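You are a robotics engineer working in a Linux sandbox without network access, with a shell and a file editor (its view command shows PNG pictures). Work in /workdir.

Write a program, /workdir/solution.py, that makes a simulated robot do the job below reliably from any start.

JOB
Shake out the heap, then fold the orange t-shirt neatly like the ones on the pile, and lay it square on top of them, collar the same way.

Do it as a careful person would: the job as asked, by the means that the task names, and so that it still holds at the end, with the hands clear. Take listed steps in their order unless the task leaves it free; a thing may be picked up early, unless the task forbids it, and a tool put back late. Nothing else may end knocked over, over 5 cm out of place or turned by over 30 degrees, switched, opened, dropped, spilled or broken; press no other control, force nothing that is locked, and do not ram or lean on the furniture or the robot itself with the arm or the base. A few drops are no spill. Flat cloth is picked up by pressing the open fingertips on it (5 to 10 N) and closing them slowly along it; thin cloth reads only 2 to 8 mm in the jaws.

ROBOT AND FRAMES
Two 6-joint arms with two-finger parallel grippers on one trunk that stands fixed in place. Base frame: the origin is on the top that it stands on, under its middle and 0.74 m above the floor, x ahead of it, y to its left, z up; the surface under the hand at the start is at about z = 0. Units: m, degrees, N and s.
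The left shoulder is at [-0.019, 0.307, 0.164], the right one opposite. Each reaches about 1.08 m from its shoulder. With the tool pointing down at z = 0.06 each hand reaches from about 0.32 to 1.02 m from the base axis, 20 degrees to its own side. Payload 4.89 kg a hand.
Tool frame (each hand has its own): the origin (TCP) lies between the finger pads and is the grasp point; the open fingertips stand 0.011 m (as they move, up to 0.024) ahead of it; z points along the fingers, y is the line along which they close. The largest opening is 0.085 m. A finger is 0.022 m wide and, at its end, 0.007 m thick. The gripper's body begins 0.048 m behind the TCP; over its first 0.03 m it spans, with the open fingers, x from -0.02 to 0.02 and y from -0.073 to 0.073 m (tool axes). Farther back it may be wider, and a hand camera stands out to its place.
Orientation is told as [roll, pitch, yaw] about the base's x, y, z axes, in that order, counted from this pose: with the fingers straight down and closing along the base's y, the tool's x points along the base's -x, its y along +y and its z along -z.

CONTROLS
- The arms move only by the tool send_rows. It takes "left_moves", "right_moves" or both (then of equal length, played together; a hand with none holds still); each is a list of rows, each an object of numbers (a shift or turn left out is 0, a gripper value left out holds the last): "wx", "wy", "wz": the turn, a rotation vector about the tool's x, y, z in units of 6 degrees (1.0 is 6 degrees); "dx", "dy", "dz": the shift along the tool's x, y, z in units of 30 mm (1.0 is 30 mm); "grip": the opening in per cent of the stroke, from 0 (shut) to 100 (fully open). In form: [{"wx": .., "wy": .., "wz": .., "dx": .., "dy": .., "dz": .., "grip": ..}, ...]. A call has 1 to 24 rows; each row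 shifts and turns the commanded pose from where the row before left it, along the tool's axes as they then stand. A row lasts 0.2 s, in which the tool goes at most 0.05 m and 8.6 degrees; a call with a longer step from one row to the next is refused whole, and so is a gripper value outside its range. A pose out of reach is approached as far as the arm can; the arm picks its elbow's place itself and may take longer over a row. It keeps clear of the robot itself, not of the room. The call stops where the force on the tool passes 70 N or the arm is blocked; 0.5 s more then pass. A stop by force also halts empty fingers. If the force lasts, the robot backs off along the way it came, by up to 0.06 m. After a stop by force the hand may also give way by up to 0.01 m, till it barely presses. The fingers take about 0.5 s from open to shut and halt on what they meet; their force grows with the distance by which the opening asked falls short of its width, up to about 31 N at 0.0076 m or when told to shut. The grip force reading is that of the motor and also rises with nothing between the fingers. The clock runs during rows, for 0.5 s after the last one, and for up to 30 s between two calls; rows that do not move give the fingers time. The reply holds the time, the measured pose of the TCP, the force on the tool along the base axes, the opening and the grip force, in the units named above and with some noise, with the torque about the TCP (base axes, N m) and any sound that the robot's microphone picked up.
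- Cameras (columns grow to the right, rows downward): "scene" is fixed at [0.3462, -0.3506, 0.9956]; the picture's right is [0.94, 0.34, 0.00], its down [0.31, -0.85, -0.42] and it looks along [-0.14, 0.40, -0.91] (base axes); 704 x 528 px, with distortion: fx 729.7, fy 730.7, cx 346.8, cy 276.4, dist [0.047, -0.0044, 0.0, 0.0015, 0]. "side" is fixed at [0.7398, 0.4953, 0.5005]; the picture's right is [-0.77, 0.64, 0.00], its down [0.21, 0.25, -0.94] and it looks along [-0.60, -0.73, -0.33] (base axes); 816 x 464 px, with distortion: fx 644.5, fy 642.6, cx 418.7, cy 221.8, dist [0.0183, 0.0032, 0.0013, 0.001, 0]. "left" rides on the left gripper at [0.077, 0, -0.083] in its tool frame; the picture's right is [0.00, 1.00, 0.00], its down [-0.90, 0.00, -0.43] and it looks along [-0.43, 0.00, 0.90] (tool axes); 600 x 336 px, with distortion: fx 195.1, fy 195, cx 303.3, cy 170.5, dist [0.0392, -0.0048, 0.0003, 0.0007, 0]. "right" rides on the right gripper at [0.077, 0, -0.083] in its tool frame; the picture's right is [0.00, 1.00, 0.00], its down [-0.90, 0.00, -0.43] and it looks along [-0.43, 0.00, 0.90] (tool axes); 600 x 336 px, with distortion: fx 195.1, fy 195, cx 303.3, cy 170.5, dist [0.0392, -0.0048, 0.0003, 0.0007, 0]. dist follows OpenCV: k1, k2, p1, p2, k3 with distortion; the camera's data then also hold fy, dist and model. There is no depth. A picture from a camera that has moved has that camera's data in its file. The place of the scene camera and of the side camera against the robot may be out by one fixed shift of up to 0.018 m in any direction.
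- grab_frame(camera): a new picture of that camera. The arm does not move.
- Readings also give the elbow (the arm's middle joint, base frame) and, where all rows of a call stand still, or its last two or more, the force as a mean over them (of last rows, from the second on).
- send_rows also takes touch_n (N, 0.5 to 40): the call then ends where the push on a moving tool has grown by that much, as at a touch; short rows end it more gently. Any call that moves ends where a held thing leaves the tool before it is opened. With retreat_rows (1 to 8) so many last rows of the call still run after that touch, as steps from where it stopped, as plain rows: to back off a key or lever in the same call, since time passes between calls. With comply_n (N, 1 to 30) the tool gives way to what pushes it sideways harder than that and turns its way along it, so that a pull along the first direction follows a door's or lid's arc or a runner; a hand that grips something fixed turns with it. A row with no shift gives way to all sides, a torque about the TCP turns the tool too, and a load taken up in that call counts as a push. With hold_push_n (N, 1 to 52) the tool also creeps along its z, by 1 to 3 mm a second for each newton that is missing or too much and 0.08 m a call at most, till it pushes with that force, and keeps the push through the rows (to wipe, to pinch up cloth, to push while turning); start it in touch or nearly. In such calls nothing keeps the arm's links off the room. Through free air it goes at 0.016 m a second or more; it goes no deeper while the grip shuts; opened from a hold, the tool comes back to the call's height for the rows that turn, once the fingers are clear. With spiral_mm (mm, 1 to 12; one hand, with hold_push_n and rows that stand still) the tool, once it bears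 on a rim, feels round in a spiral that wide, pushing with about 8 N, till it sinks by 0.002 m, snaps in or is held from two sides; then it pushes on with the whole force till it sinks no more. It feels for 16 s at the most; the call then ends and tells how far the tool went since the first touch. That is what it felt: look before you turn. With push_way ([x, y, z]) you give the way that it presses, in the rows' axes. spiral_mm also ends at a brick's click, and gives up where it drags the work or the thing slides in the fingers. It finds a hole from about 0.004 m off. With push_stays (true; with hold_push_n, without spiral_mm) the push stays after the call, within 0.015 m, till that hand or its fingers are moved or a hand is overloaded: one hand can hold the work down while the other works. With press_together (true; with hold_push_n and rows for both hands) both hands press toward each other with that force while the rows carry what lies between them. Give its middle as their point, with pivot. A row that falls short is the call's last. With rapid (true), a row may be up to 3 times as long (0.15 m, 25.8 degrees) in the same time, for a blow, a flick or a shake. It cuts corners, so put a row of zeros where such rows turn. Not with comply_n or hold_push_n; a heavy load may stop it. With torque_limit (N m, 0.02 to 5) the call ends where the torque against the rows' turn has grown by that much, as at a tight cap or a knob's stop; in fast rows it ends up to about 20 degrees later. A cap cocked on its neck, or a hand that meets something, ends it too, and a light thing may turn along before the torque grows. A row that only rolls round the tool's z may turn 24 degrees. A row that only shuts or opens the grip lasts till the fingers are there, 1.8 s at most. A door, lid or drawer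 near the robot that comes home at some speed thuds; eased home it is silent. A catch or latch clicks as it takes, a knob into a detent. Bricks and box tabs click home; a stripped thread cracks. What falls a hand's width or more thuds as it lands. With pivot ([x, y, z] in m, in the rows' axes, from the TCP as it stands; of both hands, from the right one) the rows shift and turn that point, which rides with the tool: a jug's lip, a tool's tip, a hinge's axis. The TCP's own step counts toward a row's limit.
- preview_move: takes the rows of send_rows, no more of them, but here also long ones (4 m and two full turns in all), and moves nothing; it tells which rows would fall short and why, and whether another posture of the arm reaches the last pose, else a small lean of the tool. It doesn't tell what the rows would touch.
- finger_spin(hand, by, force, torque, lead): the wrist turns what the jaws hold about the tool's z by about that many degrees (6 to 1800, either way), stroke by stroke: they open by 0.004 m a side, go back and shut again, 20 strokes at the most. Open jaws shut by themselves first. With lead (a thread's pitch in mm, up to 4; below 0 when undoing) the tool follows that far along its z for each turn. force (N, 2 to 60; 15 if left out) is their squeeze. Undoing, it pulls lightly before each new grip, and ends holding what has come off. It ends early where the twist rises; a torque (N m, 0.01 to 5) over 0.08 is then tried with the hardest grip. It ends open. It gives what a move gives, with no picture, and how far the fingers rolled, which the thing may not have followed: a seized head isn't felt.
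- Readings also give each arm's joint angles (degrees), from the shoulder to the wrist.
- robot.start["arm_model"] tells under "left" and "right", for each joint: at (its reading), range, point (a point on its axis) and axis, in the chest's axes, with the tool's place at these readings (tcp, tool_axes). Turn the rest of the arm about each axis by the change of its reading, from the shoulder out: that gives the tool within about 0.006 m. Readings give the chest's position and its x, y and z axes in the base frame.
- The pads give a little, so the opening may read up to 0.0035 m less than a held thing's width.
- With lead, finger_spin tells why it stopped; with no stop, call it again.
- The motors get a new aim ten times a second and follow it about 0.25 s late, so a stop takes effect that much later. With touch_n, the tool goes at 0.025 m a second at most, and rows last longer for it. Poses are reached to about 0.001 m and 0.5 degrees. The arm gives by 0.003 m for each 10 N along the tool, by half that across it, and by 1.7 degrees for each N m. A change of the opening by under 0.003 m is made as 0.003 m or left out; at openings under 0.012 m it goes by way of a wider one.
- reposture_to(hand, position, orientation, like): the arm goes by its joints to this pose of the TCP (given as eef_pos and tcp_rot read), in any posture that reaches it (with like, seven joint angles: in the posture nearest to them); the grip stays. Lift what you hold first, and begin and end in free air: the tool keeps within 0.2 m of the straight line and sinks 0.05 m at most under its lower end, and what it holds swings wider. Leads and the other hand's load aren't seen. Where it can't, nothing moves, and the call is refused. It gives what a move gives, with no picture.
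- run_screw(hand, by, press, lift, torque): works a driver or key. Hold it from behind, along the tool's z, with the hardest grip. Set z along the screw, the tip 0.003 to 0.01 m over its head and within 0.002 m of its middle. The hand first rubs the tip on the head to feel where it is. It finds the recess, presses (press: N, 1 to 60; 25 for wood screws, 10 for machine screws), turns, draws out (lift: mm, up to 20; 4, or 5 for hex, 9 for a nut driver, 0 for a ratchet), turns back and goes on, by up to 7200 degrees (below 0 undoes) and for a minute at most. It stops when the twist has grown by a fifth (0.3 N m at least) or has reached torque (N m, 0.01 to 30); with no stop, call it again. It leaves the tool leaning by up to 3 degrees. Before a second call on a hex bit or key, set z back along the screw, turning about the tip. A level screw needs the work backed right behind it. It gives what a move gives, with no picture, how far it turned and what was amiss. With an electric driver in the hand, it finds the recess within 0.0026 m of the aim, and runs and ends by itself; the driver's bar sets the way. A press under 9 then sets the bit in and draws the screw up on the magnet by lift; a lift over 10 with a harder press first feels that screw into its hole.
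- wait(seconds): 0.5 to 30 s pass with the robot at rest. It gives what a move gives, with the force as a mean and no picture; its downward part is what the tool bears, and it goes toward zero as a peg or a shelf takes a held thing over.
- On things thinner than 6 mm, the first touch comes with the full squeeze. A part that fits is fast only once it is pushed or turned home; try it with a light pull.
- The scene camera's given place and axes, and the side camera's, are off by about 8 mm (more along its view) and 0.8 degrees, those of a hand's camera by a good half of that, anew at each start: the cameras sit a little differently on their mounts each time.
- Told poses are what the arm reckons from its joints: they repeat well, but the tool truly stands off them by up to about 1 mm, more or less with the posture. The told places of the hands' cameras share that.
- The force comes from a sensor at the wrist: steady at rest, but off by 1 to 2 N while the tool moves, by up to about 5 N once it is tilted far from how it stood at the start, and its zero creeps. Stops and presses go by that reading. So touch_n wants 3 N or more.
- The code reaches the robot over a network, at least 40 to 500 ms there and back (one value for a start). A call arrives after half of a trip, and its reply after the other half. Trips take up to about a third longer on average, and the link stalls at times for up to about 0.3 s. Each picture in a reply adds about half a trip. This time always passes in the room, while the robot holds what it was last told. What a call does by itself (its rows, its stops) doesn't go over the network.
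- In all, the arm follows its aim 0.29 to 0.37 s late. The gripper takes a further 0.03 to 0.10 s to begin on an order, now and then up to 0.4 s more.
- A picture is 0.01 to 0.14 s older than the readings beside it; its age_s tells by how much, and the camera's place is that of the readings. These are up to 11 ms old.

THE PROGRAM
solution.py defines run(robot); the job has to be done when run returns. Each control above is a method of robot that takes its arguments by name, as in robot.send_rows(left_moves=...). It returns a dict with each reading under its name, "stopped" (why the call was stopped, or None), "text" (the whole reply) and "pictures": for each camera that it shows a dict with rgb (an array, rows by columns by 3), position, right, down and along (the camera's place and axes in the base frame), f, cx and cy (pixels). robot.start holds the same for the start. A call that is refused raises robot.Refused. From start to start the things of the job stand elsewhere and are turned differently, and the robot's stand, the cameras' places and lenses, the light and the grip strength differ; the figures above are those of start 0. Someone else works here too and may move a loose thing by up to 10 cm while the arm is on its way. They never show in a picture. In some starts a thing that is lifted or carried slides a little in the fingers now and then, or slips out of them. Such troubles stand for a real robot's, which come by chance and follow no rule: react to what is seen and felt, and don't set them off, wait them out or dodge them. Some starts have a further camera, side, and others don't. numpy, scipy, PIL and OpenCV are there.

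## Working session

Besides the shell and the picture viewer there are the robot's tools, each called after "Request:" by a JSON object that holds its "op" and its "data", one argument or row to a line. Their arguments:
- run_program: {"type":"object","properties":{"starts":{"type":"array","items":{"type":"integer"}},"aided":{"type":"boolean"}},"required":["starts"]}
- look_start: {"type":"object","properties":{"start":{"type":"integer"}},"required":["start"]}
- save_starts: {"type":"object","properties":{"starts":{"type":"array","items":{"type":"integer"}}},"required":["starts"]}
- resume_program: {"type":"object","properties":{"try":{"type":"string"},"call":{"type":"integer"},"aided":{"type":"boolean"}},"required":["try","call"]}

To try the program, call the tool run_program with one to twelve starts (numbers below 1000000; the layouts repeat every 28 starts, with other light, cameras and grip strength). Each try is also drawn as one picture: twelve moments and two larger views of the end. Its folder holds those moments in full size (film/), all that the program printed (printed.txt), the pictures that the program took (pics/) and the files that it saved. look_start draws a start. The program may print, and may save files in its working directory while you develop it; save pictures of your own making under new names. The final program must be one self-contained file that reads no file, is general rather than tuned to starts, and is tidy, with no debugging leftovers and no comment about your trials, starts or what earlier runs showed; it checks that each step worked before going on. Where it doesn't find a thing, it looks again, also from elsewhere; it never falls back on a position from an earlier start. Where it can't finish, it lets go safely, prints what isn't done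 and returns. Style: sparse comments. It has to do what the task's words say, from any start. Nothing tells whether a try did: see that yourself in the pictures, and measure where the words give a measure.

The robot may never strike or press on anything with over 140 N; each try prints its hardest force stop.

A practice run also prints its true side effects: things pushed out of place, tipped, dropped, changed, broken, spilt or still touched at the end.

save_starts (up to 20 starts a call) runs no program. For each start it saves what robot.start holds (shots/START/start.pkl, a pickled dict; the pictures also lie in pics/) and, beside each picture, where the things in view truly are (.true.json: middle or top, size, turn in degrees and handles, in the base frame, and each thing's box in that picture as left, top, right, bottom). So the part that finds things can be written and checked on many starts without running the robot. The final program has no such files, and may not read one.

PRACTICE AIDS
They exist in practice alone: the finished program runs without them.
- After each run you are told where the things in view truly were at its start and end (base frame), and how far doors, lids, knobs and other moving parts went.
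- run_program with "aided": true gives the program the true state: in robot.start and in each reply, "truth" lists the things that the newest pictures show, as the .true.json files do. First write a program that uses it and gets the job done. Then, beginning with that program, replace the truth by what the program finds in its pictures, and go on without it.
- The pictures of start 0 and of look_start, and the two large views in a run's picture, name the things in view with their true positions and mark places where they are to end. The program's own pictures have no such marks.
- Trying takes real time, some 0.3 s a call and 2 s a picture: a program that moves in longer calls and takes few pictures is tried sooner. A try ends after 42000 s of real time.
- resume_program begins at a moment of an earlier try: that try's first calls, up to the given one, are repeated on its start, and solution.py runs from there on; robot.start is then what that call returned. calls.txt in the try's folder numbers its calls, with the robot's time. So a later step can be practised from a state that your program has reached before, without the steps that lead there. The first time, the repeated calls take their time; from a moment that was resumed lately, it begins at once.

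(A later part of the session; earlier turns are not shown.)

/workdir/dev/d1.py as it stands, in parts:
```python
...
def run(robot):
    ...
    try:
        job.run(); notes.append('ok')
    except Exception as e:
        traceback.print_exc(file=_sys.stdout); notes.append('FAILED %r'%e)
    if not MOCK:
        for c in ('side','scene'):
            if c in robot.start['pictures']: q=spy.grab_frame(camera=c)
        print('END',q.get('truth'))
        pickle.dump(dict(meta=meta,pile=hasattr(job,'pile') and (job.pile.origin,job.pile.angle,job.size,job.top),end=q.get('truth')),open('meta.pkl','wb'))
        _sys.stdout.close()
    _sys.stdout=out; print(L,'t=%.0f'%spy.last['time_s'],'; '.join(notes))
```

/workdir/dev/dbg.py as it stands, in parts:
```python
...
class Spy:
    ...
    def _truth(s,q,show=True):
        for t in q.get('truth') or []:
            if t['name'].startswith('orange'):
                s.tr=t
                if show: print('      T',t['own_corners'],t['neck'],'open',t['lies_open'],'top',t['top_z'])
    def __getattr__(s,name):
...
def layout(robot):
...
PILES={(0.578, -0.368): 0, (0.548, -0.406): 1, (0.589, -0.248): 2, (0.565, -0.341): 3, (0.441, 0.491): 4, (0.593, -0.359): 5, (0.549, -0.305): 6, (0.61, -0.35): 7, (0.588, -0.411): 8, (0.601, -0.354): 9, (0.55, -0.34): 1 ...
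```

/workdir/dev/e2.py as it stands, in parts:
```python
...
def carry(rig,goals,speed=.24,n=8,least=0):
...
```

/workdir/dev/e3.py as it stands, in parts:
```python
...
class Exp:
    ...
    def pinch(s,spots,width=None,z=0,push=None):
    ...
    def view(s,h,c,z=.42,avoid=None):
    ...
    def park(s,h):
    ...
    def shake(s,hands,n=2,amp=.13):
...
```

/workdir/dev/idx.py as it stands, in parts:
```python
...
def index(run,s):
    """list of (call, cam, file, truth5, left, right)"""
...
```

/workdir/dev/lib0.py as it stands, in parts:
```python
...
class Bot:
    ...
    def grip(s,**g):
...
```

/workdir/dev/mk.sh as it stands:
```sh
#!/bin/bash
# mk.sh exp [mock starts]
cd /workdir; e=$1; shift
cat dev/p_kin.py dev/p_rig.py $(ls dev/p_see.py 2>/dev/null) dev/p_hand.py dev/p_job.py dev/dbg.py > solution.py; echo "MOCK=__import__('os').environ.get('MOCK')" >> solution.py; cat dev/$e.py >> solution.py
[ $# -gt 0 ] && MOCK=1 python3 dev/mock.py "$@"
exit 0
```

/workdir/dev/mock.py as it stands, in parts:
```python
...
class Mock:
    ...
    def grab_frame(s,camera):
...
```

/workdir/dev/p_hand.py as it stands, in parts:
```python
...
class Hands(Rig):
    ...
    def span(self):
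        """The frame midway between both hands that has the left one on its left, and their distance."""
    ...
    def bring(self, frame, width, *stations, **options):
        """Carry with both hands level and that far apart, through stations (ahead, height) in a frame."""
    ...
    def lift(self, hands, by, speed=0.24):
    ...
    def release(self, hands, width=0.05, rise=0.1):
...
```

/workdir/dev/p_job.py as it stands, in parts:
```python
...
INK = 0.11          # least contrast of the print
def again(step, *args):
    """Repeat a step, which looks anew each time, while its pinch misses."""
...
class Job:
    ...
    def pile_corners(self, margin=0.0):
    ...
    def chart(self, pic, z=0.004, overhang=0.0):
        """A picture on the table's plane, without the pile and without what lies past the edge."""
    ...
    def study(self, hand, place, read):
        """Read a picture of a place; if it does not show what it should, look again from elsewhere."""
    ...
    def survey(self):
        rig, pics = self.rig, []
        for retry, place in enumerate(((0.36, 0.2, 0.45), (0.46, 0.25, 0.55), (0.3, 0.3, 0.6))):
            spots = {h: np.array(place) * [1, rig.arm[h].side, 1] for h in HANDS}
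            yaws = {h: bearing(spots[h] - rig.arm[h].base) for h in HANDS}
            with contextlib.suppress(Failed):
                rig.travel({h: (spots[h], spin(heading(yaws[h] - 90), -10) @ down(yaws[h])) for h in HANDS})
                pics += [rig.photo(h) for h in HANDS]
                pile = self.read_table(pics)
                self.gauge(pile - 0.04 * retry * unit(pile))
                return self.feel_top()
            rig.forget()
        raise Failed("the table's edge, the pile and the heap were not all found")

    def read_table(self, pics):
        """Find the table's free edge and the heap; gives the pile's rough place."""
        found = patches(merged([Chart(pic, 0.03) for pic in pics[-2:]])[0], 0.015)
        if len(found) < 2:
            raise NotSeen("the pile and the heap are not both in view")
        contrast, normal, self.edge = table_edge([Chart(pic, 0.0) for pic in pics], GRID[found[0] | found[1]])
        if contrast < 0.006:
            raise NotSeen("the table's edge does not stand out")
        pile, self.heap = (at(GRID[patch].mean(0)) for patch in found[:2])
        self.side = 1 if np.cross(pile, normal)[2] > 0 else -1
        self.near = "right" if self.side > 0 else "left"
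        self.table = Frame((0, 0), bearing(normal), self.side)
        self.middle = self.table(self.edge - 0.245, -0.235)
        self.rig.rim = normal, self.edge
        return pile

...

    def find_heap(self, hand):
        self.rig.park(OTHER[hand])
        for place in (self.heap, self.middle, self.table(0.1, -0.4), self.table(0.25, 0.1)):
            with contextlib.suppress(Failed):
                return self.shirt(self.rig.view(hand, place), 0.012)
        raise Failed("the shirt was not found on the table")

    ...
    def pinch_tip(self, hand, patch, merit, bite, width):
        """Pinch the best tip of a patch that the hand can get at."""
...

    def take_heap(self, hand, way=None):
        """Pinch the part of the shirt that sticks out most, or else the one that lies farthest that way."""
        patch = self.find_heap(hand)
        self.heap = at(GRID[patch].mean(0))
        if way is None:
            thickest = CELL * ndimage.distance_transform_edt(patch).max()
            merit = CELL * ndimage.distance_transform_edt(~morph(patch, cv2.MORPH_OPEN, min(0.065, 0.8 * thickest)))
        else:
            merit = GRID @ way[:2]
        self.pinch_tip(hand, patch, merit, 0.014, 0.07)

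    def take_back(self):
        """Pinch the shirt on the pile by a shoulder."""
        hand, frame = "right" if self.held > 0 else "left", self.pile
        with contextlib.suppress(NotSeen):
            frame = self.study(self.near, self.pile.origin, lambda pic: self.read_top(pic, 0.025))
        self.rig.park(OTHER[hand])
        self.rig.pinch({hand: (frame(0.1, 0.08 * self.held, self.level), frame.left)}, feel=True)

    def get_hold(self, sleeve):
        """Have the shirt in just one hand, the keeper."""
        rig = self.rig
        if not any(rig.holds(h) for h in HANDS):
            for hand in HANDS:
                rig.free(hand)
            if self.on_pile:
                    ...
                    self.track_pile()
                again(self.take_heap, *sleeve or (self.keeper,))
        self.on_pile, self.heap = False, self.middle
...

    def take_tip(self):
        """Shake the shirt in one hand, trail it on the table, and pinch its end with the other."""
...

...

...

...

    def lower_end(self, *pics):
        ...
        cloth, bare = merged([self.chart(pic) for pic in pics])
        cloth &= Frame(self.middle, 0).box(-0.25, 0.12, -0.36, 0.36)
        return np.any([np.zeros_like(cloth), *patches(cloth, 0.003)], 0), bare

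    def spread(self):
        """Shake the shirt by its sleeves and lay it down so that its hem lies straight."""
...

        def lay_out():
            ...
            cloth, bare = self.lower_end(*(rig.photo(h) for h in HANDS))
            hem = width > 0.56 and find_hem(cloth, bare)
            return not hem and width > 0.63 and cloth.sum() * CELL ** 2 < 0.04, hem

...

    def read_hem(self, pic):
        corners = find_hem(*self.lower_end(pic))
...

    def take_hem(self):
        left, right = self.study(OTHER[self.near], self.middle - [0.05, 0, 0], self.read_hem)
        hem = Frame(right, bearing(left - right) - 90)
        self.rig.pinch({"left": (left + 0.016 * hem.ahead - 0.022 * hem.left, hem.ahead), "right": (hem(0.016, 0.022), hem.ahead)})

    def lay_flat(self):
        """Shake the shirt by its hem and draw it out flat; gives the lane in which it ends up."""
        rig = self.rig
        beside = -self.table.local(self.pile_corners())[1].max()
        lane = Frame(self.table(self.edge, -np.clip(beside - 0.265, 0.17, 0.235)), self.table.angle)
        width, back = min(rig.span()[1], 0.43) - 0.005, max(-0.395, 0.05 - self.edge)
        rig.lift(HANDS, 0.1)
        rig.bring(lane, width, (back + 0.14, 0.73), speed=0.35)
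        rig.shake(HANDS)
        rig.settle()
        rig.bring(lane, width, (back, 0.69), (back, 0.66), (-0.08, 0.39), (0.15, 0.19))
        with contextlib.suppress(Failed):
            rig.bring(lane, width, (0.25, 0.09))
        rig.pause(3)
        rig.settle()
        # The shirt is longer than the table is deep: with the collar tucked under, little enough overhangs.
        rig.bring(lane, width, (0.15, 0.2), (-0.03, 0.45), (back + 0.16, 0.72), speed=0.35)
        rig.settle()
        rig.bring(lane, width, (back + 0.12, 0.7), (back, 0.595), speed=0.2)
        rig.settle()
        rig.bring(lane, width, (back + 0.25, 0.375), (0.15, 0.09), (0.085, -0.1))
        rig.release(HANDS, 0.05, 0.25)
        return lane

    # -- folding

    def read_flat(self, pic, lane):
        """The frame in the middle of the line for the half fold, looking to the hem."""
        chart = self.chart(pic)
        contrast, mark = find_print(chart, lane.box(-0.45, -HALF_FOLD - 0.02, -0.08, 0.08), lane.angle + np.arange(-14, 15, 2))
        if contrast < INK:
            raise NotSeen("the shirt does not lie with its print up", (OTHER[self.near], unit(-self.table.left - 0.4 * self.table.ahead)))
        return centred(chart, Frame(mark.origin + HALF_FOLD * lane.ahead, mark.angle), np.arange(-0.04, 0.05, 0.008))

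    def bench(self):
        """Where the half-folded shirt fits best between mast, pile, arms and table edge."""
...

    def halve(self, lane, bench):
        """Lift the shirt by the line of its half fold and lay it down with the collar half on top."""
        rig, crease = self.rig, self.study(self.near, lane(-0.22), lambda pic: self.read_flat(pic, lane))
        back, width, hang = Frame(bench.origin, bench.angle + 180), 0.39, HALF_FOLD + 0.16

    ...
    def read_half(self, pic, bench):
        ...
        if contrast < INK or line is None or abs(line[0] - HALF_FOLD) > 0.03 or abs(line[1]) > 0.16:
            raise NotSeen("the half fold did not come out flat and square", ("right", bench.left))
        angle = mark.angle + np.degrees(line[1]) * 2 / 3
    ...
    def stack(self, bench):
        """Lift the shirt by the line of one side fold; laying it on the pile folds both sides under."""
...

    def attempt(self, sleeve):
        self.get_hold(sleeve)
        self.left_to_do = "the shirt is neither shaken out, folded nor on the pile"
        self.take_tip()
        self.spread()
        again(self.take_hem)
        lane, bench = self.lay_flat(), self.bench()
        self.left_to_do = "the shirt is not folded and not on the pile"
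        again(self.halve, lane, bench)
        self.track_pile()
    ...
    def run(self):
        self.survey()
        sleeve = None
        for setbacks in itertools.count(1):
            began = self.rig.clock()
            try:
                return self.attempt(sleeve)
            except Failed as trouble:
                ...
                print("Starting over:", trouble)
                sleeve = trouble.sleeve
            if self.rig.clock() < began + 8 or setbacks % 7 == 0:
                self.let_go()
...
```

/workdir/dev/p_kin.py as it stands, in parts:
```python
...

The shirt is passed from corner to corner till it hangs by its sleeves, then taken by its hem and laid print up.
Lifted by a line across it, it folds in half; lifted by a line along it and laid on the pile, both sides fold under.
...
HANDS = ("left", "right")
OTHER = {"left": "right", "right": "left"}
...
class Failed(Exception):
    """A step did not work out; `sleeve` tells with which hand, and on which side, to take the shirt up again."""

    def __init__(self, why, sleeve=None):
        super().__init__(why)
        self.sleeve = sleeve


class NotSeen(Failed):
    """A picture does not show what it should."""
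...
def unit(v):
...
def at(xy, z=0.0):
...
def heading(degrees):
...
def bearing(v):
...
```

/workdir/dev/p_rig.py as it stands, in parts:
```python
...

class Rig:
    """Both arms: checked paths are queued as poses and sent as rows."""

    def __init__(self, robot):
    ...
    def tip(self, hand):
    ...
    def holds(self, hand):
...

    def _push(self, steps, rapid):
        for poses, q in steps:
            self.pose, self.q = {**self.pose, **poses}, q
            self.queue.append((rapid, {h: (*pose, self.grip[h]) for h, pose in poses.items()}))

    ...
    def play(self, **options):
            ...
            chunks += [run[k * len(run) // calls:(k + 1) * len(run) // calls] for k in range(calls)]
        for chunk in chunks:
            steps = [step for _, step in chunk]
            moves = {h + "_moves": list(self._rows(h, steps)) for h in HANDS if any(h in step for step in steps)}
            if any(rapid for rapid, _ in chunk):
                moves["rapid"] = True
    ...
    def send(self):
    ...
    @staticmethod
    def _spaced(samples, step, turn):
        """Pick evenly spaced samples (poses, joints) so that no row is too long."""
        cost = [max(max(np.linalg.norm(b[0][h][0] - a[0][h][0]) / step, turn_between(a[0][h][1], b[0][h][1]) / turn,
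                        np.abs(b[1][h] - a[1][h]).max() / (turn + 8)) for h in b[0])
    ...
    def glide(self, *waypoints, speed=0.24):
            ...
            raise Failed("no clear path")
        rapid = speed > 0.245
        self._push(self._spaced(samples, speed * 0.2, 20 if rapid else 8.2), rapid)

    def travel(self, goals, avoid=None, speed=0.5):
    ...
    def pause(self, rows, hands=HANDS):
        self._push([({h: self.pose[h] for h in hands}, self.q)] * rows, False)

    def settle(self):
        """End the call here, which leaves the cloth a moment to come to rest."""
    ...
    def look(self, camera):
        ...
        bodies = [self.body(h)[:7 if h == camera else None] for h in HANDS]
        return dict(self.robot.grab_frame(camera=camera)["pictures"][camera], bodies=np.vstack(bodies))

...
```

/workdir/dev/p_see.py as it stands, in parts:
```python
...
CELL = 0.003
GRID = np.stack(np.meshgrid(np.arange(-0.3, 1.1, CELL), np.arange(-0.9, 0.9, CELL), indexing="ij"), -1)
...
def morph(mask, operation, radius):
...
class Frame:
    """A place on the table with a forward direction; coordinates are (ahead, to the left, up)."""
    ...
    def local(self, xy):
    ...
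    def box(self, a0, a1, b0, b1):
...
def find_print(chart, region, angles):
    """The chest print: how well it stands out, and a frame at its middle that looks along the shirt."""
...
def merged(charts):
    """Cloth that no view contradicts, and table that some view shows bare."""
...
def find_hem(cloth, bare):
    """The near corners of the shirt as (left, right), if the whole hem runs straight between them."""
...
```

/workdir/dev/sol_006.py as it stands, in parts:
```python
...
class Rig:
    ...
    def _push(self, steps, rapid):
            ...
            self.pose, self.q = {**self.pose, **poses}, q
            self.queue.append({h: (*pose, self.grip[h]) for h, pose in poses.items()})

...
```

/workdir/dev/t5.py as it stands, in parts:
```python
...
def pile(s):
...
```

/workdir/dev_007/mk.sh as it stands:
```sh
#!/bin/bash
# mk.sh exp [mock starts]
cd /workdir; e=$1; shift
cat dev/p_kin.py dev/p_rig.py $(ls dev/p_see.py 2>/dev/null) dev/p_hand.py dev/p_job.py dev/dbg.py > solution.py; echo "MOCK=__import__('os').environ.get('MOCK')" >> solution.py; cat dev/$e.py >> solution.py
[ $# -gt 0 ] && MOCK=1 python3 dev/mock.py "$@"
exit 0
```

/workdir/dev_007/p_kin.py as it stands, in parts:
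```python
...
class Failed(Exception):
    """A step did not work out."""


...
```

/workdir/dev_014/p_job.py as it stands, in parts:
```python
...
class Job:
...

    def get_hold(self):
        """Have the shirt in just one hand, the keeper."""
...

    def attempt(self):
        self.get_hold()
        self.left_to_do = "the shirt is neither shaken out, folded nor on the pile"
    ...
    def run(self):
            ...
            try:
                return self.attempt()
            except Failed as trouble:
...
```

```bash
cd /workdir && mkdir -p dev_022 && cp dev/*.py dev/*.sh dev_022/
python3 - <<'E'
p='dev/p_rig.py'; s=open(p).read()
def rep(a,b,n=1):
    global s
    assert s.count(a)==n,(a,s.count(a)); s=s.replace(a,b)
rep('''

class Rig:''','''

def too_long(row):
    """Whether a row goes farther than a plain call allows."""
    shift, turn = (np.linalg.norm([row.get(kind + axis, 0) for axis in "xyz"]) for kind in "dw")
    return 0.03 * shift > 0.0498 or 6 * turn > 8.55


class Rig:''')
rep("def _push(self, steps, rapid):","def _push(self, steps):")
rep("self.queue.append((rapid, {h: (*pose, self.grip[h]) for h, pose in poses.items()}))","self.queue.append({h: (*pose, self.grip[h]) for h, pose in poses.items()})")
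rep('''        for chunk in chunks:
            steps = [step for _, step in chunk]
''','''        for steps in chunks:
''')
rep("if any(rapid for rapid, _ in chunk):","if any(too_long(row) for rows in moves.values() for row in rows):")
rep('''        rapid = speed > 0.245
        self._push(self._spaced(samples, speed * 0.2, 20 if rapid else 8.2), rapid)
''','''        self._push(self._spaced(samples, speed))
''',2)
rep('''    def _spaced(samples, step, turn):
        """Pick evenly spaced samples (poses, joints) so that no row is too long."""
''','''    def _spaced(samples, speed):
        """Pick evenly spaced samples (poses, joints), one for each row."""
        step, turn = 0.2 * speed, 20 if speed > 0.245 else 8.2
''')
rep("self.q)] * rows, False)","self.q)] * rows)")
open(p,'w').write(s)

p='dev/p_kin.py'; s=open(p).read()
rep('''    """A step did not work out; `sleeve` tells with which hand, and on which side, to take the shirt up again."""

    def __init__(self, why, sleeve=None):
        super().__init__(why)
        self.sleeve = sleeve
''','''    """A step did not work out."""
''')
rep("till it hangs by its sleeves, then taken by its hem and laid print up.","till it hangs by its hem, and is then laid flat with its print up.")
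open(p,'w').write(s)

p='dev/p_job.py'; s=open(p).read()
a=s.index("    def take_heap("); b=s.index("    def take_back(")
s=s[:a]+'''    def take_heap(self):
        """Pinch the part of the shirt that sticks out most."""
        patch = self.find_heap(self.keeper)
        self.heap = at(GRID[patch].mean(0))
        thickest = CELL * ndimage.distance_transform_edt(patch).max()
        merit = CELL * ndimage.distance_transform_edt(~morph(patch, cv2.MORPH_OPEN, min(0.065, 0.8 * thickest)))
        self.pinch_tip(self.keeper, patch, merit, 0.014, 0.07)

'''+s[b:]
rep("def get_hold(self, sleeve):","def get_hold(self):")
rep("again(self.take_heap, *sleeve or (self.keeper,))","again(self.take_heap)")
a=s.index("    def spread("); b=s.index("    def read_hem(")
s=s[:a]+'''    def lay_out(self, width):
        """Shake the shirt between both hands, draw its lower end over the table, and look at that."""
        self.rig.shake(HANDS)
        self.rig.bring(self.front, width, (-0.1, 0.535), (0.1, 0.345), (0.22, 0.305))
        return self.lower_end(*(self.rig.photo(h) for h in HANDS))

    def regrasp(self, merit):
        """While the keeper holds on, the other hand lets go and takes a tip of the lower end."""
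        rig, hand = self.rig, OTHER[self.keeper]
        rig.release((hand,), 0.06)
        again(lambda: self.pinch_tip(hand, self.lower_end(rig.view(hand, self.front(-0.05)))[0], merit, 0.02, 0.055))

    def take_lowest(self):
        """Held diagonally, the shirt hangs short, with a sleeve lowest."""
        rig, front, other = self.rig, self.front, OTHER[self.keeper]
        side, (a, b) = rig.arm[other].side, front.local(GRID)
        rig.bring(front, rig.span()[1], (0.08, 0.55), (-0.09, 0.47), (0.05, 0.28))
        rig.carry({other: front(0.14, 0.2 * side, 0.09), self.keeper: front(0.2, -0.3 * side, 0.23)})
        self.regrasp(0.25 * side * b - a - np.maximum(side * b - 0.1, 0))

    def take_next(self):
        """Keep the newer hold, and take the corner that hangs below it."""
        rig, front, other = self.rig, self.front, self.keeper
        side, (a, b), apart = rig.arm[other].side, front.local(GRID), min(rig.span()[1] - 0.03, 0.52)
        self.keeper = OTHER[other]

        def pair(ahead, aside, height, lead, rise):
            place = front(ahead, aside * side, height)
            return {self.keeper: place, other: place + apart * unit([lead, side, rise])}

        rig.bring(front, apart, (0.06, 0.68), speed=0.3)
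        rig.carry(pair(-0.1, 0.08, 0.68, 0.25, 0.12))
        rig.settle()
        rig.carry(pair(0.1, -0.14, 0.39, 0.2, 0.1), pair(0.2, -0.28, 0.24, -0.1, -0.28))
        self.regrasp(-0.4 * side * b - a)

'''+s[b:]
a=s.index("    def take_hem("); b=s.index("        with contextlib.suppress(Failed):\n            rig.bring(lane, width, (0.25, 0.09))")
s=s[:a]+'''    def take_hem(self):
        def pinch_corners():
            left, right = self.study(OTHER[self.near], self.front(-0.05), self.read_hem)
            hem = Frame(right, bearing(left - right) - 90)
            self.rig.pinch({"left": (left + 0.016 * hem.ahead - 0.022 * hem.left, hem.ahead), "right": (hem(0.016, 0.022), hem.ahead)})

        self.rig.bring(self.front, 0.3, (0.16, 0.18))
        self.rig.bring(self.front, 0.26, (0.14, 0.08))
        self.rig.release(HANDS, 0.06)
        again(pinch_corners)

    def change_hands(self):
        """Turn the shirt round: lay both held corners down in a row, and take each with the other hand."""
        rig, row = self.rig, Frame(self.front(0.07), 90 * self.side)
        rig.bring(Frame(self.front(0.02), 70 * self.side), 0.28, (0.1, 0.7), speed=0.3)
        rig.bring(Frame(self.front(-0.03), 80 * self.side), 0.26, (0.19, 0.24))
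        rig.bring(row, 0.24, (0.04, 0.05), (-0.012, 0.015))
        corners = {OTHER[h]: (at(rig.tip(h)) + 0.012 * row.ahead, row.ahead) for h in HANDS}
        rig.release(HANDS, 0.04)
        for hand in HANDS:
            rig.park(hand)
        rig.pinch(corners)

    def lane(self):
        """The strip beside the pile in which the shirt is laid flat: a frame on the table's edge, and where it begins."""
        beside = -self.table.local(self.pile_corners())[1].max()
        return Frame(self.table(self.edge, -np.clip(beside - 0.265, 0.17, 0.235)), self.table.angle), max(-0.395, 0.05 - self.edge)

    def lay_chest(self):
        """Shake the shirt by its hem and lay its far half down; tells whether that fills the lane, and shows the print."""
        rig, (lane, back) = self.rig, self.lane()
        width = min(rig.span()[1], 0.43) - 0.005
        rig.lift(HANDS, 0.1)
        rig.bring(lane, width, (back + 0.14, 0.73), speed=0.35)
        rig.shake(HANDS)
        rig.settle()
        rig.bring(lane, width, (back, 0.69), (back, 0.66), (-0.08, 0.39), (0, 0.32))
        charts = [self.chart(rig.photo(h)) for h in HANDS]
        chest, angles = lane.box(back + 0.08, back + 0.24, -0.08, 0.08), lane.angle + np.arange(-10, 11, 2)
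        filled = merged(charts)[0][lane.box(back + 0.1, back + 0.24, -0.16, 0.16)].mean() > 0.8
        return filled, any(find_print(chart, chest, angles)[0] > INK for chart in charts)

    def open_out(self):
        """Go from corner to corner till the shirt is held by its hem, print up."""
        rig, turn = self.rig, False
        for _ in range(9):
            rig.lift(HANDS, 0.1)
            rig.bring(self.front, min(rig.span()[1], 0.62), (0.05, 0.6), speed=0.35)
            width = rig.stretch()
            by_hem, diagonal = 0.36 < width < 0.51, False
            if width > 0.54:
                cloth, bare = self.lay_out(width)
                by_hem, diagonal = bool(find_hem(cloth, bare)), width > 0.63 and cloth.sum() * CELL ** 2 < 0.04
                if by_hem:
                    self.take_hem()
            if by_hem:
                by_hem, print_up = self.lay_chest()
                if print_up:
                    return
            turn = by_hem and not turn
            (self.change_hands if turn else self.take_lowest if diagonal else self.take_next)()
        self.keeper = OTHER[self.keeper]
        raise Failed("the shirt did not open out")

    def lay_flat(self):
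        """Draw the shirt out flat, and leave it with its hem over the table's edge."""
        rig, (lane, back), width = self.rig, self.lane(), self.rig.span()[1]
        rig.bring(lane, width, (0.15, 0.19))
'''+s[b:]
rep('''        rig.release(HANDS, 0.05, 0.25)
        return lane
''','''        rig.release(HANDS, 0.05, 0.25)
''')
rep('''raise NotSeen("the shirt does not lie with its print up", (OTHER[self.near], unit(-self.table.left - 0.4 * self.table.ahead)))''','''raise NotSeen("the shirt does not lie straight with its print up")''')
rep(''', ("right", bench.left))''',')')
rep('''    def halve(self, lane, bench):
        """Lift the shirt by the line of its half fold and lay it down with the collar half on top."""
        rig, crease = self.rig, self.study(''','''    def halve(self, bench):
        """Lift the shirt by the line of its half fold and lay it down with the collar half on top."""
        rig, (lane, _) = self.rig, self.lane()
        crease = self.study(''')
rep('''    def attempt(self, sleeve):
        self.get_hold(sleeve)''','''    def attempt(self):
        self.get_hold()''')
rep('''        self.spread()
        again(self.take_hem)
        lane, bench = self.lay_flat(), self.bench()
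        self.left_to_do = "the shirt is not folded and not on the pile"
        again(self.halve, lane, bench)''','''        self.open_out()
        self.lay_flat()
        self.left_to_do = "the shirt is not folded and not on the pile"
        bench = self.bench()
        again(self.halve, bench)''')
rep("        sleeve = None\n",""); rep("self.attempt(sleeve)","self.attempt()"); rep("                sleeve = trouble.sleeve\n","")
rep('''        self.middle = self.table(self.edge - 0.245, -0.235)
''','''        self.middle = self.table(self.edge - 0.245, -0.235)
        self.front = Frame(self.middle, 0)
''')
rep("cloth &= Frame(self.middle, 0).box(","cloth &= self.front.box(")
open(p,'w').write(s)
E
cat > dev/d2.py <<'E'

VAR={}
#VAR
P=dict(tmax=330,stop='open_out')
FAULT=__import__('os').environ.get('FAULT','')
def quick_survey(s):
    L=s.L; tr=s.truth_pile; s.pile=Frame(tr['centre'],tr['yaw']+90); s.size=np.array([.349,.273]); s.mark=Frame(s.pile(.008),s.pile.angle); s.top=.032; s.level=.039
    s.heap=at(s.spy.tr['centre']); s.edge=.5 if L in(2,3,10,15,26) else .45
    s.side=-1 if L==4 else 1; s.near='right' if s.side>0 else 'left'; s.table=Frame((0,0),45*s.side,s.side); s.middle=s.table(s.edge-.245,-.235); s.front=Frame(s.middle,0); s.rig.rim=s.table.ahead,s.edge
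    s.held=1 if s.pile.left@s.pile.origin<0 else -1
def run(robot):
    import pickle,traceback,inspect,io
    out=_sys.stdout
    _sys.stdout=open('log.txt','w') if not MOCK else io.StringIO() if 'quiet' in FAULT else out
    L=layout(robot); L=4 if L is None else L; spy=Spy(robot); P.update(VAR.get(L,{})); print('layout',L,VAR.get(L))
    job=Job(spy); job.L=L; job.spy=spy; rig=job.rig; meta=[]; notes=[]
    job.truth_pile=dict(centre=[k for k in PILES if PILES[k]==L][0],yaw=YAWS[L])
    if MOCK or not P.get('full'):
        job.survey=lambda: quick_survey(job); job.track_pile=lambda: None
    if MOCK:
        rng=np.random.default_rng(int(MOCK)); J=lambda k: rng.uniform(-k,k); st={}
        script=iter(P.get('script','diag side side hh hh side ss hhp').split())
        def stretch():
            st['s']=next(script); w=dict(diag=.74,side=.59+J(.06),hh=.45,hhp=.44,ss=.66)[st['s']]; rig.bring(rig.span()[0],w,(0,.6)); rig.send(); return w
        rig.stretch=stretch
        def wedge(p,q):
            f=Frame(p,bearing(q-p)+J(25)); a,b=f.local(GRID); return (a>0)&(a<.12)&(abs(b)<a*.5)|(np.hypot(a-.15,b)<.09)
        def shirt(c,z=0,region=True):
            if inspect.stack()[1].function=='find_heap': return wedge(at(spy.tr['own_corners'][2]),job.heap)
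            return wedge(Frame(job.middle,55*(1 if rig.holds('left') else -1))(-.15+J(.06),J(.04)),job.middle)
        def lower_end(*c):
            who=[f.function for f in inspect.stack()[1:7]]
            if 'take_lowest' in who: p=job.middle+[-.02+J(.06),-.1+J(.06),0]; return wedge(p,p+[.1,.04,0]),None
            if 'take_next' in who:
                k=rig.arm[job.keeper].side; t=rng.uniform(0,1); p=job.front(-.08+.16*t+J(.02),k*(-.06+.17*t)+J(.04)); return wedge(p,p+[.1,0,0]),None
            globals()['find_hem']=lambda *a: None if st['s']!='ss' else (job.middle+[-.02+J(.035),.25+J(.03),0],job.middle+[-.045+J(.035),-.21+J(.03),0])
            return np.ones(100 if st['s']=='diag' else 5000),None
        chest0=job.lay_chest
        def lay_chest(): chest0(); return True,st['s']=='hhp'
        job.shirt,job.lower_end,job.lay_chest=shirt,lower_end,lay_chest
        job.read_flat=lambda pic,lane: Frame(lane(-.11+J(.04),J(.02)),lane.angle+J(5))
        job.read_half=lambda pic,bench: (Frame(bench(J(.02),J(.02)),bench.angle+J(4)),.185,J(.02))
        job.check=lambda pic: None; P['tmax']=9e9; P['stop']=__import__('os').environ.get('STOP'); P['hand']=__import__('os').environ.get('HAND','left')
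    photo=rig.photo
    def logged(h):
        pic=photo(h); meta.append(dict({k:v for k,v in pic.items() if k!='rgb'},jpg=cv2.imencode('.jpg',pic['rgb'][...,::-1],[1,97])[1],call=spy.n,cam=h,truth=spy.tr,who=[f.function for f in inspect.stack()[1:9]]))
        if h=='right' and 'view' not in meta[-1]['who'][:1] and 'survey' not in meta[-1]['who']: scene('lay')
        return pic
    def scene(tag):
        if MOCK: return
        pic=spy.grab_frame(camera='scene')['pictures']['scene']; meta.append(dict({k:v for k,v in pic.items() if k!='rgb'},jpg=cv2.imencode('.jpg',pic['rgb'][...,::-1],[1,85])[1],call=spy.n,cam='scene',truth=spy.tr,who=[tag]))
    rig.photo=logged
    job.keeper=P.get('hand','left')
    if 'way' in P and not MOCK:
        tip0=job.pinch_tip
        def first(hand,patch,merit,*a):
            job.pinch_tip=tip0
            return tip0(hand,patch,GRID@heading(P['way'])[:2],*a)
        job.pinch_tip=first
    def held():
        C=np.array(spy.tr['own_corners']+[spy.tr['neck']]); t=[]
        for h in HANDS:
            e=np.linalg.norm(C-rig.tip(h),axis=1); o=np.argsort(e); t.append('+'.join('%s%d'%('hHSsN'[k],100*e[k]) for k in o[:2] if k==o[0] or e[k]<.13 or e[o[0]]>.05))
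        return '/'.join(t)
    stretch0=rig.stretch
    def stretched():
        w=stretch0(); scene('stretch'); notes.append('[%s w%.2f]'%(held(),w)); print('held',notes[-1]); return w
    rig.stretch=stretched
    for name in ('survey','get_hold','take_tip','open_out','take_lowest','take_next','change_hands','lay_chest','take_hem','lay_flat','halve','stack','pat','check'):
        def wrap(f,name=name):
            def g(*a,**k):
                print('==',name,flush=True)
                if name in('take_lowest','take_next','change_hands','get_hold') and spy.last['time_s']>P['tmax']: raise RuntimeError('time')
                if name in('take_lowest','take_next','change_hands','take_hem'): notes.append(name.split('_')[1])
                try: r=f(*a,**k)
                except Failed as e:
                    if not getattr(e,'told',0):
                        e.told=1; notes.append('!%s@%d: %s %s'%(name,spy.n,str(e)[:40],[f.name+':%d'%f.lineno for f in traceback.extract_tb(e.__traceback__)][1:3])); print('!!',notes[-1],flush=True); scene('failed')
                    if MOCK: raise RuntimeError('enough')
                    raise
                if name=='lay_chest': notes.append('chest(%s %d%d)'%(held(),*r))
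                if name=='survey': print('edge',job.table.angle,job.edge,'top',job.top)
                if name==P.get('stop'): raise RuntimeError('stop')
                return r
            return g
        setattr(job,name,wrap(getattr(job,name)))
    try:
        job.run(); notes.append('ok')
    except Exception as e:
        traceback.print_exc(file=_sys.stdout); notes.append('%r'%e)
    if not MOCK:
        q=spy.grab_frame(camera='scene'); print('END',q.get('truth'))
        pickle.dump(dict(meta=meta,pile=(job.pile.origin,job.pile.angle,job.size,job.top),end=q.get('truth')),open('meta.pkl','wb'))
        _sys.stdout.close()
    _sys.stdout=out; print(L,'t=%.0f'%spy.last['time_s'],' '.join(n for n in notes if not MOCK or n[0] not in '[c'))
E
python3 - <<'E'
import json,glob
Y={}
for L in range(28):
    tr=max([t for f in glob.glob(f'/workdir/shots/{L}/pics/*.true.json') for t in json.load(open(f))['things'] if t['name'][0]=='f'],key=lambda t:t['centre'][2]); Y[L]=tr['yaw']
open('/workdir/dev/dbg.py','a').write('\nYAWS=%r\n'%Y)
E
dev/mk.sh d2; time (for n in 0 4; do STOP=open_out FAULT=quiet MOCK=2 timeout 500 python3 dev/mock.py $n 2>&1 | tail -3 | cut -c1-400 & done; wait)
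```

```text
0 t=265 lowest next next hands next next hem hands RuntimeError('stop')
4 t=266 lowest next next hands next next hem hands RuntimeError('stop')
real	0m29.165s
user	0m55.264s
sys	0m1.195s
```

```bash
cd /workdir && (for n in 2 15 6 25; do HAND=right STOP=open_out FAULT=quiet MOCK=$n timeout 500 python3 dev/mock.py $n 2>&1 | tail -1 | cut -c1-300; done) & cd /workdir; (for n in 4 26 13 7; do HAND=$([ $n = 4 ] && echo right || echo left) STOP=open_out FAULT=quiet MOCK=$((n+3)) timeout 500 python3 dev/mock.py $n 2>&1 | tail -1 | cut -c1-300; done); wait
```

```text
2 t=269 lowest next next hands next next hem hands RuntimeError('stop')
4 t=257 lowest next next hands next next hem hands RuntimeError('stop')
15 t=270 lowest next next hands next next hem hands RuntimeError('stop')
26 t=261 lowest next next hands next next hem hands RuntimeError('stop')
13 t=102 lowest next next !lay_chest@41: no clear path ['lay_chest:1486', 'lay_chest:1195'] RuntimeError('enough')
6 t=268 lowest next next hands next next hem hands RuntimeError('stop')
7 t=265 lowest next next hands next next hem hands RuntimeError('stop')
25 t=267 lowest next next hands next next hem hands RuntimeError('stop')
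```

```bash
cd /workdir && sed -n 1193,1197p solution.py; STOP=open_out MOCK=16 timeout 500 python3 dev/mock.py 13 2>&1 | tail -32 | cut -c1-200; sed -n 78,260p dev/p_kin.py
```

```text
        rig, (lane, back) = self.rig, self.lane()
        width = min(rig.span()[1], 0.43) - 0.005
        rig.lift(HANDS, 0.1)
        rig.bring(lane, width, (back + 0.14, 0.73), speed=0.35)
        rig.shake(HANDS)
    rig.lift(HANDS, 0.1)
    ~~~~~~~~^^^^^^^^^^^^
  File "solution.py", line 805, in lift
    self.glide({h: (self.pose[h][0] + by * UP, self.pose[h][1]) for h in hands}, speed=speed)
    ~~~~~~~~~~^^^^^^^^^^^^^^^^^^^^^^^^^^^^^^^^^^^^^^^^^^^^^^^^^^^^^^^^^^^^^^^^^^^^^^^^^^^^^^^
  File "solution.py", line 346, in glide
    raise Failed("no clear path")
Failed: no clear path

During handling of the above exception, another exception occurred:

Traceback (most recent call last):
  File "solution.py", line 1535, in run
    job.run(); notes.append('ok')
    ~~~~~~~^^
  File "solution.py", line 1400, in run
    return self.attempt()
           ~~~~~~~~~~~~^^
  File "solution.py", line 1367, in attempt
    self.open_out()
    ~~~~~~~~~~~~~^^
  File "solution.py", line 1522, in g
    try: r=f(*a,**k)
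           ~^^^^^^^^
  File "solution.py", line 1219, in open_out
    by_hem, print_up = self.lay_chest()
                       ~~~~~~~~~~~~~~^^
  File "solution.py", line 1526, in g
    if MOCK: raise RuntimeError('enough')
             ^^^^^^^^^^^^^^^^^^^^^^^^^^^^
RuntimeError: enough
13 t=102 lowest next next !lay_chest@41: no clear path ['lay_chest:1486', 'lay_chest:1195'] RuntimeError('enough')
    """Distances between two lists of capsules (start, end, radius)."""
    p, d = a[:, None, :3], (a[:, 3:6] - a[:, :3])[:, None]
    q, e = b[None, :, :3], (b[:, 3:6] - b[:, :3])[None]
    r = p - q
    dd, ee, de = (d * d).sum(2) + 1e-9, (e * e).sum(2) + 1e-9, (d * e).sum(2)
    dr, er = (d * r).sum(2), (e * r).sum(2)
    s = np.clip((de * er - dr * ee) / (dd * ee - de * de + 1e-12), 0, 1)
    t = np.clip((de * s + er) / ee, 0, 1)
    s = np.clip((de * t - dr) / dd, 0, 1)
    return np.linalg.norm(r + d * s[..., None] - e * t[..., None], axis=2) - a[:, None, 6] - b[None, :, 6]


def capsules(*items):
    return np.array([[*a, *b, r] for a, b, r in items], float).reshape(-1, 7)


def swollen(bodies, by):
    return bodies + np.array([0, 0, 0, 0, 0, 0, by])


MAST = capsules(((0, 0, 0), (0, 0, 0.04), 0.05), ((0.045, 0, 0.08), (-0.1, 0, 0.08), 0.035),
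                ((-0.01, 0, 0.1), (-0.2, 0, 1.0), 0.03), ((-0.19, -0.04, 1.0), (-0.19, 0.04, 1.0), 0.07))


class Arm:
    UPPER, FORE, OFFSET, WRIST, HAND = 0.425, 0.392, 0.134, 0.1, 0.242

    def __init__(self, model, chest):
        self.base = np.array(model["point"][0]) + chest
        self.side = np.sign(self.base[1])
        self.low, self.high = np.delete(np.array(model["range"], float), 2, 0).T

    def _plane(self, pan):
        out = heading(-self.side * pan)
        return out, self.side * np.array([out[1], -out[0], 0.0])

    def chain(self, q):
        out, inward = self._plane(q[0])
        angles = np.radians([q[1], q[1] + q[2], q[1] + q[2] - q[3] + 90, q[1] + q[2] - q[3] + 180])
        upper, fore, link, normal = np.outer(np.sin(angles), out) + np.outer(np.cos(angles), UP)
        elbow = self.base + 0.007 * inward + self.UPPER * upper
        wrist1 = elbow + self.FORE * fore
        wrist2 = wrist1 + (self.OFFSET - 0.007) * inward
        wrist3 = wrist2 + self.WRIST * link
        bend, roll = np.radians(q[4]), np.radians(q[5])
        z = normal * np.sin(bend) + inward * np.cos(bend)
        across = inward * np.sin(bend) - normal * np.cos(bend)
        x = -link * np.cos(roll) + across * np.sin(roll)
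        y = -self.side * (link * np.sin(roll) + across * np.cos(roll))
        return inward, link, elbow, wrist1, wrist2, wrist3, wrist3 + self.HAND * z, np.column_stack([x, y, z])

    def pose(self, q):
        return self.chain(q)[-2:]

    def solve(self, p, axes, margin=3.0):
        """Joint angles with the elbow up, or None."""
        z = axes[:, 2]
        centre = p - self.HAND * z - self.base
        radius = np.hypot(centre[0], centre[1])
        if radius < self.OFFSET + 0.03:
            return None
        pan = -self.side * np.degrees(np.arctan2(centre[1], centre[0])) - np.degrees(np.arcsin(self.OFFSET / radius))
        out, inward = self._plane(pan)
        bend = np.degrees(np.arccos(np.clip(z @ inward, -1, 1)))
        if not 14 < bend < 166:
            return None
        slope = np.arctan2(z @ out, z[2]) % (2 * np.pi) - np.pi / 2
        link = np.sin(slope) * out + np.cos(slope) * UP
        r, h = centre @ out - self.WRIST * np.sin(slope), centre[2] - self.WRIST * np.cos(slope)
        c = (r * r + h * h - self.UPPER ** 2 - self.FORE ** 2) / (2 * self.UPPER * self.FORE)
        if abs(c) > 0.985:
            return None
        elbow = np.arccos(c)
        lift = np.arctan2(r, h) - np.arctan2(self.FORE * np.sin(elbow), self.UPPER + self.FORE * c)
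        across = unit(inward - z * (z @ inward))
        roll = np.arctan2(axes[:, 0] @ across, -axes[:, 0] @ link)
        q = np.array([pan, *np.degrees([lift, elbow, lift + elbow - slope + np.pi / 2]), bend, np.degrees(roll)])
        return q if np.all(q > self.low + margin) and np.all(q < self.high - margin) else None

    def body(self, q, opening=0.085):
        inward, link, elbow, wrist1, wrist2, wrist3, p, axes = self.chain(q)
        x, y, z = axes.T
        spread = (0.015 + 0.4 * opening) * y
        return capsules(
            (at(self.base, 0.0), at(self.base, 0.17), 0.072),
            (self.base, self.base + 0.15 * inward, 0.064),
            (self.base + 0.138 * inward, elbow + 0.131 * inward, 0.056),
            (elbow + 0.14 * inward, elbow, 0.064),
            (elbow, wrist1, 0.045),
            (wrist1 - 0.01 * inward, wrist2, 0.046),
            (wrist2 - 0.015 * link, wrist3, 0.046),
            (wrist3 - 0.015 * z, p - 0.11 * z, 0.048),
            (p + 0.088 * x - 0.1 * z, p + 0.03 * x - 0.12 * z, 0.025),
            (p - 0.06 * z + spread, p - 0.06 * z - spread, 0.026),
            (p + opening / 2 * y, p - opening / 2 * y, 0.012))

    def room(self, q, opening, things, rim):
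        """Least clearance of this arm from itself, the given capsules and the table up to its rim."""
        body = self.body(q, opening)
        own = min(gaps(body[:3], body[5:]).min(), gaps(body[3:5], body[7:]).min() + 0.02)
        ends = body[3:10, :6].reshape(-1, 2, 3)
        table = (np.maximum(ends[..., 2], ends @ rim[0] - rim[1] - 0.02) - body[3:10, 6:]).min()
        return min(own, gaps(body[2:], things).min(), table + 0.015)
```

```bash
cd /workdir && python3 - <<'E'
p='dev/p_job.py'; s=open(p).read()
def rep(a,b,n=1):
    global s
    assert s.count(a)==n,(a,s.count(a)); s=s.replace(a,b)
rep('''        rig.lift(HANDS, 0.1)
        rig.bring(lane, width, (back + 0.14''','''        rig.bring(lane, width, (back + 0.14''')
rep('''        again(pinch_corners)
''','''        again(pinch_corners)
        self.rig.lift(HANDS, 0.1)
''')
open(p,'w').write(s)
p='dev/d2.py'; s=open(p).read()
rep("#VAR\n","#VAR\nVAR={0:dict(hand='right'),1:dict(way=215),2:dict(way=0,hand='right'),5:dict(way=290),15:dict(way=40),7:dict(way=330,hand='right')}\n")
rep("tmax=330","tmax=200")
open(p,'w').write(s)
E
dev/mk.sh d2; STOP=open_out FAULT=quiet MOCK=16 timeout 500 python3 dev/mock.py 13 2>&1 | tail -1 | cut -c1-200
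```

```text
13 t=257 lowest next next hands next next hem hands RuntimeError('stop')
```

Request:
{"op": "run_program", "data": {
  "starts": [1176,1177,1178,1181,1191,1183],
  "aided": true
}}

```text
start 1176: the program ran to its end; ended at 226 s after 80 calls; force stops 0; side effects: visitor tee is still touched; picture: runs/023_start1176/film.png
truly, at the start (base frame, m): orange t-shirt middle [0.22, -0.123, 0.044], its own corners (two of the hem, then the upper outer ends) [[0.28, -0.051, 0.004], [0.225, -0.144, 0.002], [0.188, 0.022, 0.012], [0.311, -0.116, 0.001]], the middle of its top edge [0.12, -0.178, 0.005], 12% lying open; folded orange t-shirt middle [0.578, -0.368, 0.029], turned -49.0 degrees; folded orange t-shirt middle [0.583, -0.366, 0.009], turned -52.0 degrees
truly, at the end (base frame, m): orange t-shirt middle [0.497, 0.067, 0.133], its own corners (two of the hem, then the upper outer ends) [[0.611, 0.067, 0.115], [0.334, 0.306, 0.311], [0.3, 0.057, 0.001], [0.583, -0.028, 0.001]], the middle of its top edge [0.534, -0.075, 0.002], 23% lying open
0 t=221 [h1/S1 w0.70] lowest [s0/S1 w0.62] hem chest(h2/H1 10) hands [H3/h2 w0.43] chest(H3/h1 00) next [H3/h20+s35 w0.38] chest(H3/h20+s32 00) RuntimeError('time')

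start 1177: the program ran to its end; ended at 235 s after 89 calls; force stops 0; side effects: visitor tee is still touched; picture: runs/023_start1177/film.png
truly, at the start (base frame, m): orange t-shirt middle [0.22, -0.123, 0.044], its own corners (two of the hem, then the upper outer ends) [[0.28, -0.051, 0.004], [0.225, -0.144, 0.002], [0.188, 0.022, 0.012], [0.311, -0.116, 0.001]], the middle of its top edge [0.12, -0.178, 0.005], 12% lying open; folded orange t-shirt middle [0.548, -0.406, 0.029], turned -34.0 degrees; folded orange t-shirt middle [0.541, -0.397, 0.009], turned -37.0 degrees
truly, at the end (base frame, m): orange t-shirt middle [0.356, 0.046, 0.079], its own corners (two of the hem, then the upper outer ends) [[0.645, -0.009, 0.334], [0.335, 0.3, 0.32], [0.105, 0.157, 0.021], [0.396, -0.245, 0.01]], the middle of its top edge [0.206, -0.083, 0.002], 54% lying open
1 t=231 [N2/s1 w0.39] chest(N1/s1 00) next [N7+S30/s1 w0.47] chest(N6+S29/s1 10) hands [s1/N6+S24 w0.44] chest(s1/N5+S24 10) next [s1/h1 w0.53] next [H0/h1 w0.46] chest(H0/h1 11) RuntimeError('stop')

start 1178: the program ran to its end; ended at 214 s after 75 calls; force stops 0; side effects: visitor tee is still touched; picture: runs/023_start1178/film.png
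truly, at the start (base frame, m): orange t-shirt middle [0.22, -0.052, 0.044], its own corners (two of the hem, then the upper outer ends) [[0.28, 0.02, 0.004], [0.225, -0.073, 0.002], [0.188, 0.093, 0.012], [0.311, -0.046, 0.001]], the middle of its top edge [0.12, -0.108, 0.005], 12% lying open; folded orange t-shirt middle [0.589, -0.248, 0.029], turned -30.0 degrees; folded orange t-shirt middle [0.585, -0.243, 0.009], turned -32.0 degrees
truly, at the end (base frame, m): orange t-shirt middle [0.57, -0.095, 0.199], its own corners (two of the hem, then the upper outer ends) [[0.578, -0.308, 0.046], [0.515, -0.066, 0.002], [0.576, 0.301, 0.298], [0.638, -0.292, 0.14]], the middle of its top edge [0.542, -0.014, 0.087], 16% lying open; folded orange t-shirt middle [0.589, -0.248, 0.029], turned -30.0 degrees; folded orange t-shirt middle [0.585, -0.243, 0.009], turned -32.0 degrees
2 t=212 [S1/s8+h19 w0.50] chest(S1/s8+h20 00) next [S1/h20+s25 w0.50] chest(S1/h20+s25 00) next !take_next@40: the cloth lies out of reach ['take_next:1155', 'regrasp:1131'] [S1/h20+s25 w0.51] chest(S1/h20+s26 00) next [S1/s18+h25 w0.55] RuntimeError('time')

start 1181: the program ran to its end; ended at 106 s after 40 calls; force stops 0; side effects: visitor tee is still touched; picture: runs/023_start1181/film.png
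truly, at the start (base frame, m): orange t-shirt middle [0.22, -0.123, 0.044], its own corners (two of the hem, then the upper outer ends) [[0.28, -0.051, 0.004], [0.225, -0.144, 0.002], [0.188, 0.022, 0.012], [0.311, -0.116, 0.001]], the middle of its top edge [0.12, -0.178, 0.005], 12% lying open; folded orange t-shirt middle [0.593, -0.359, 0.029], turned -23.0 degrees; folded orange t-shirt middle [0.594, -0.361, 0.009], turned -25.0 degrees
truly, at the end (base frame, m): orange t-shirt middle [0.359, 0.076, 0.085], its own corners (two of the hem, then the upper outer ends) [[0.625, -0.006, 0.313], [0.314, 0.319, 0.32], [0.163, 0.161, 0.001], [0.474, -0.135, 0.002]], the middle of its top edge [0.167, -0.099, 0.002], 52% lying open
5 t=103 !take_tip@5: the cloth slipped out ['take_tip:1111', 'trail:1103'] [S0/s1 w0.72] hem chest(H1/h2 11) RuntimeError('stop')

start 1191: the program ran to its end; ended at 227 s after 84 calls; force stops 0; side effects: visitor tee is still touched; picture: runs/023_start1191/film.png
truly, at the start (base frame, m): orange t-shirt middle [0.22, -0.052, 0.044], its own corners (two of the hem, then the upper outer ends) [[0.28, 0.02, 0.004], [0.225, -0.073, 0.002], [0.188, 0.093, 0.012], [0.311, -0.046, 0.001]], the middle of its top edge [0.12, -0.108, 0.005], 12% lying open; folded orange t-shirt middle [0.573, -0.236, 0.029], turned -52.0 degrees; folded orange t-shirt middle [0.576, -0.233, 0.009], turned -55.0 degrees
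truly, at the end (base frame, m): orange t-shirt middle [0.532, -0.022, 0.155], its own corners (two of the hem, then the upper outer ends) [[0.568, 0.397, 0.299], [0.637, 0.087, 0.029], [0.568, -0.374, 0.314], [0.316, 0.106, 0.004]], the middle of its top edge [0.441, -0.229, 0.042], 38% lying open; folded orange t-shirt middle [0.573, -0.236, 0.029], turned -52.0 degrees; folded orange t-shirt middle [0.576, -0.233, 0.009], turned -55.0 degrees
15 t=226 [s22+h28/S2+H3 w0.40] chest(s22+h27/S2+H3 00) next [h22+N28/S2+H3 w0.34] next !take_next@37: the cloth lies out of reach ['take_next:1155', 'regrasp:1131'] [h22+N28/S0 w0.36] chest(h22+N27/S1 00) next !take_next@64: the cloth lies out of reach ['take_next:1155', 'regrasp:1131'] [h0/S0 w0.77] RuntimeError('time')

start 1183: the program ran to its end; ended at 232 s after 87 calls; force stops 0; side effects: visitor tee is still touched; picture: runs/023_start1183/film.png
truly, at the start (base frame, m): orange t-shirt middle [0.22, -0.123, 0.044], its own corners (two of the hem, then the upper outer ends) [[0.28, -0.051, 0.004], [0.225, -0.144, 0.002], [0.188, 0.022, 0.012], [0.311, -0.116, 0.001]], the middle of its top edge [0.12, -0.178, 0.005], 12% lying open; folded orange t-shirt middle [0.61, -0.35, 0.029], turned -43.0 degrees; folded orange t-shirt middle [0.61, -0.343, 0.009], turned -46.0 degrees
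truly, at the end (base frame, m): orange t-shirt middle [0.529, -0.032, 0.194], its own corners (two of the hem, then the upper outer ends) [[0.529, 0.336, 0.205], [0.519, 0.228, 0.143], [0.498, -0.274, 0.193], [0.428, -0.066, 0.003]], the middle of its top edge [0.537, -0.31, 0.19], 17% lying open; folded orange t-shirt middle [0.611, -0.351, 0.029], turned -43.0 degrees; folded orange t-shirt middle [0.611, -0.343, 0.009], turned -46.0 degrees
7 t=230 [S1/s20+h22 w0.45] chest(S1/s20+h22 00) next [S1/s23+h25 w0.43] chest(S2/s23+h25 00) next [N8+s24/s22+h23 w0.28] next [N9+s25/s24+h29 w0.33] next [h10+H16/s23+N28 w0.26] next !take_next@68: the cloth lies out of reach ['take_next:1155', 'regrasp:1131'] [h12+H16/N11+S12 w0.57] RuntimeError('time')
```

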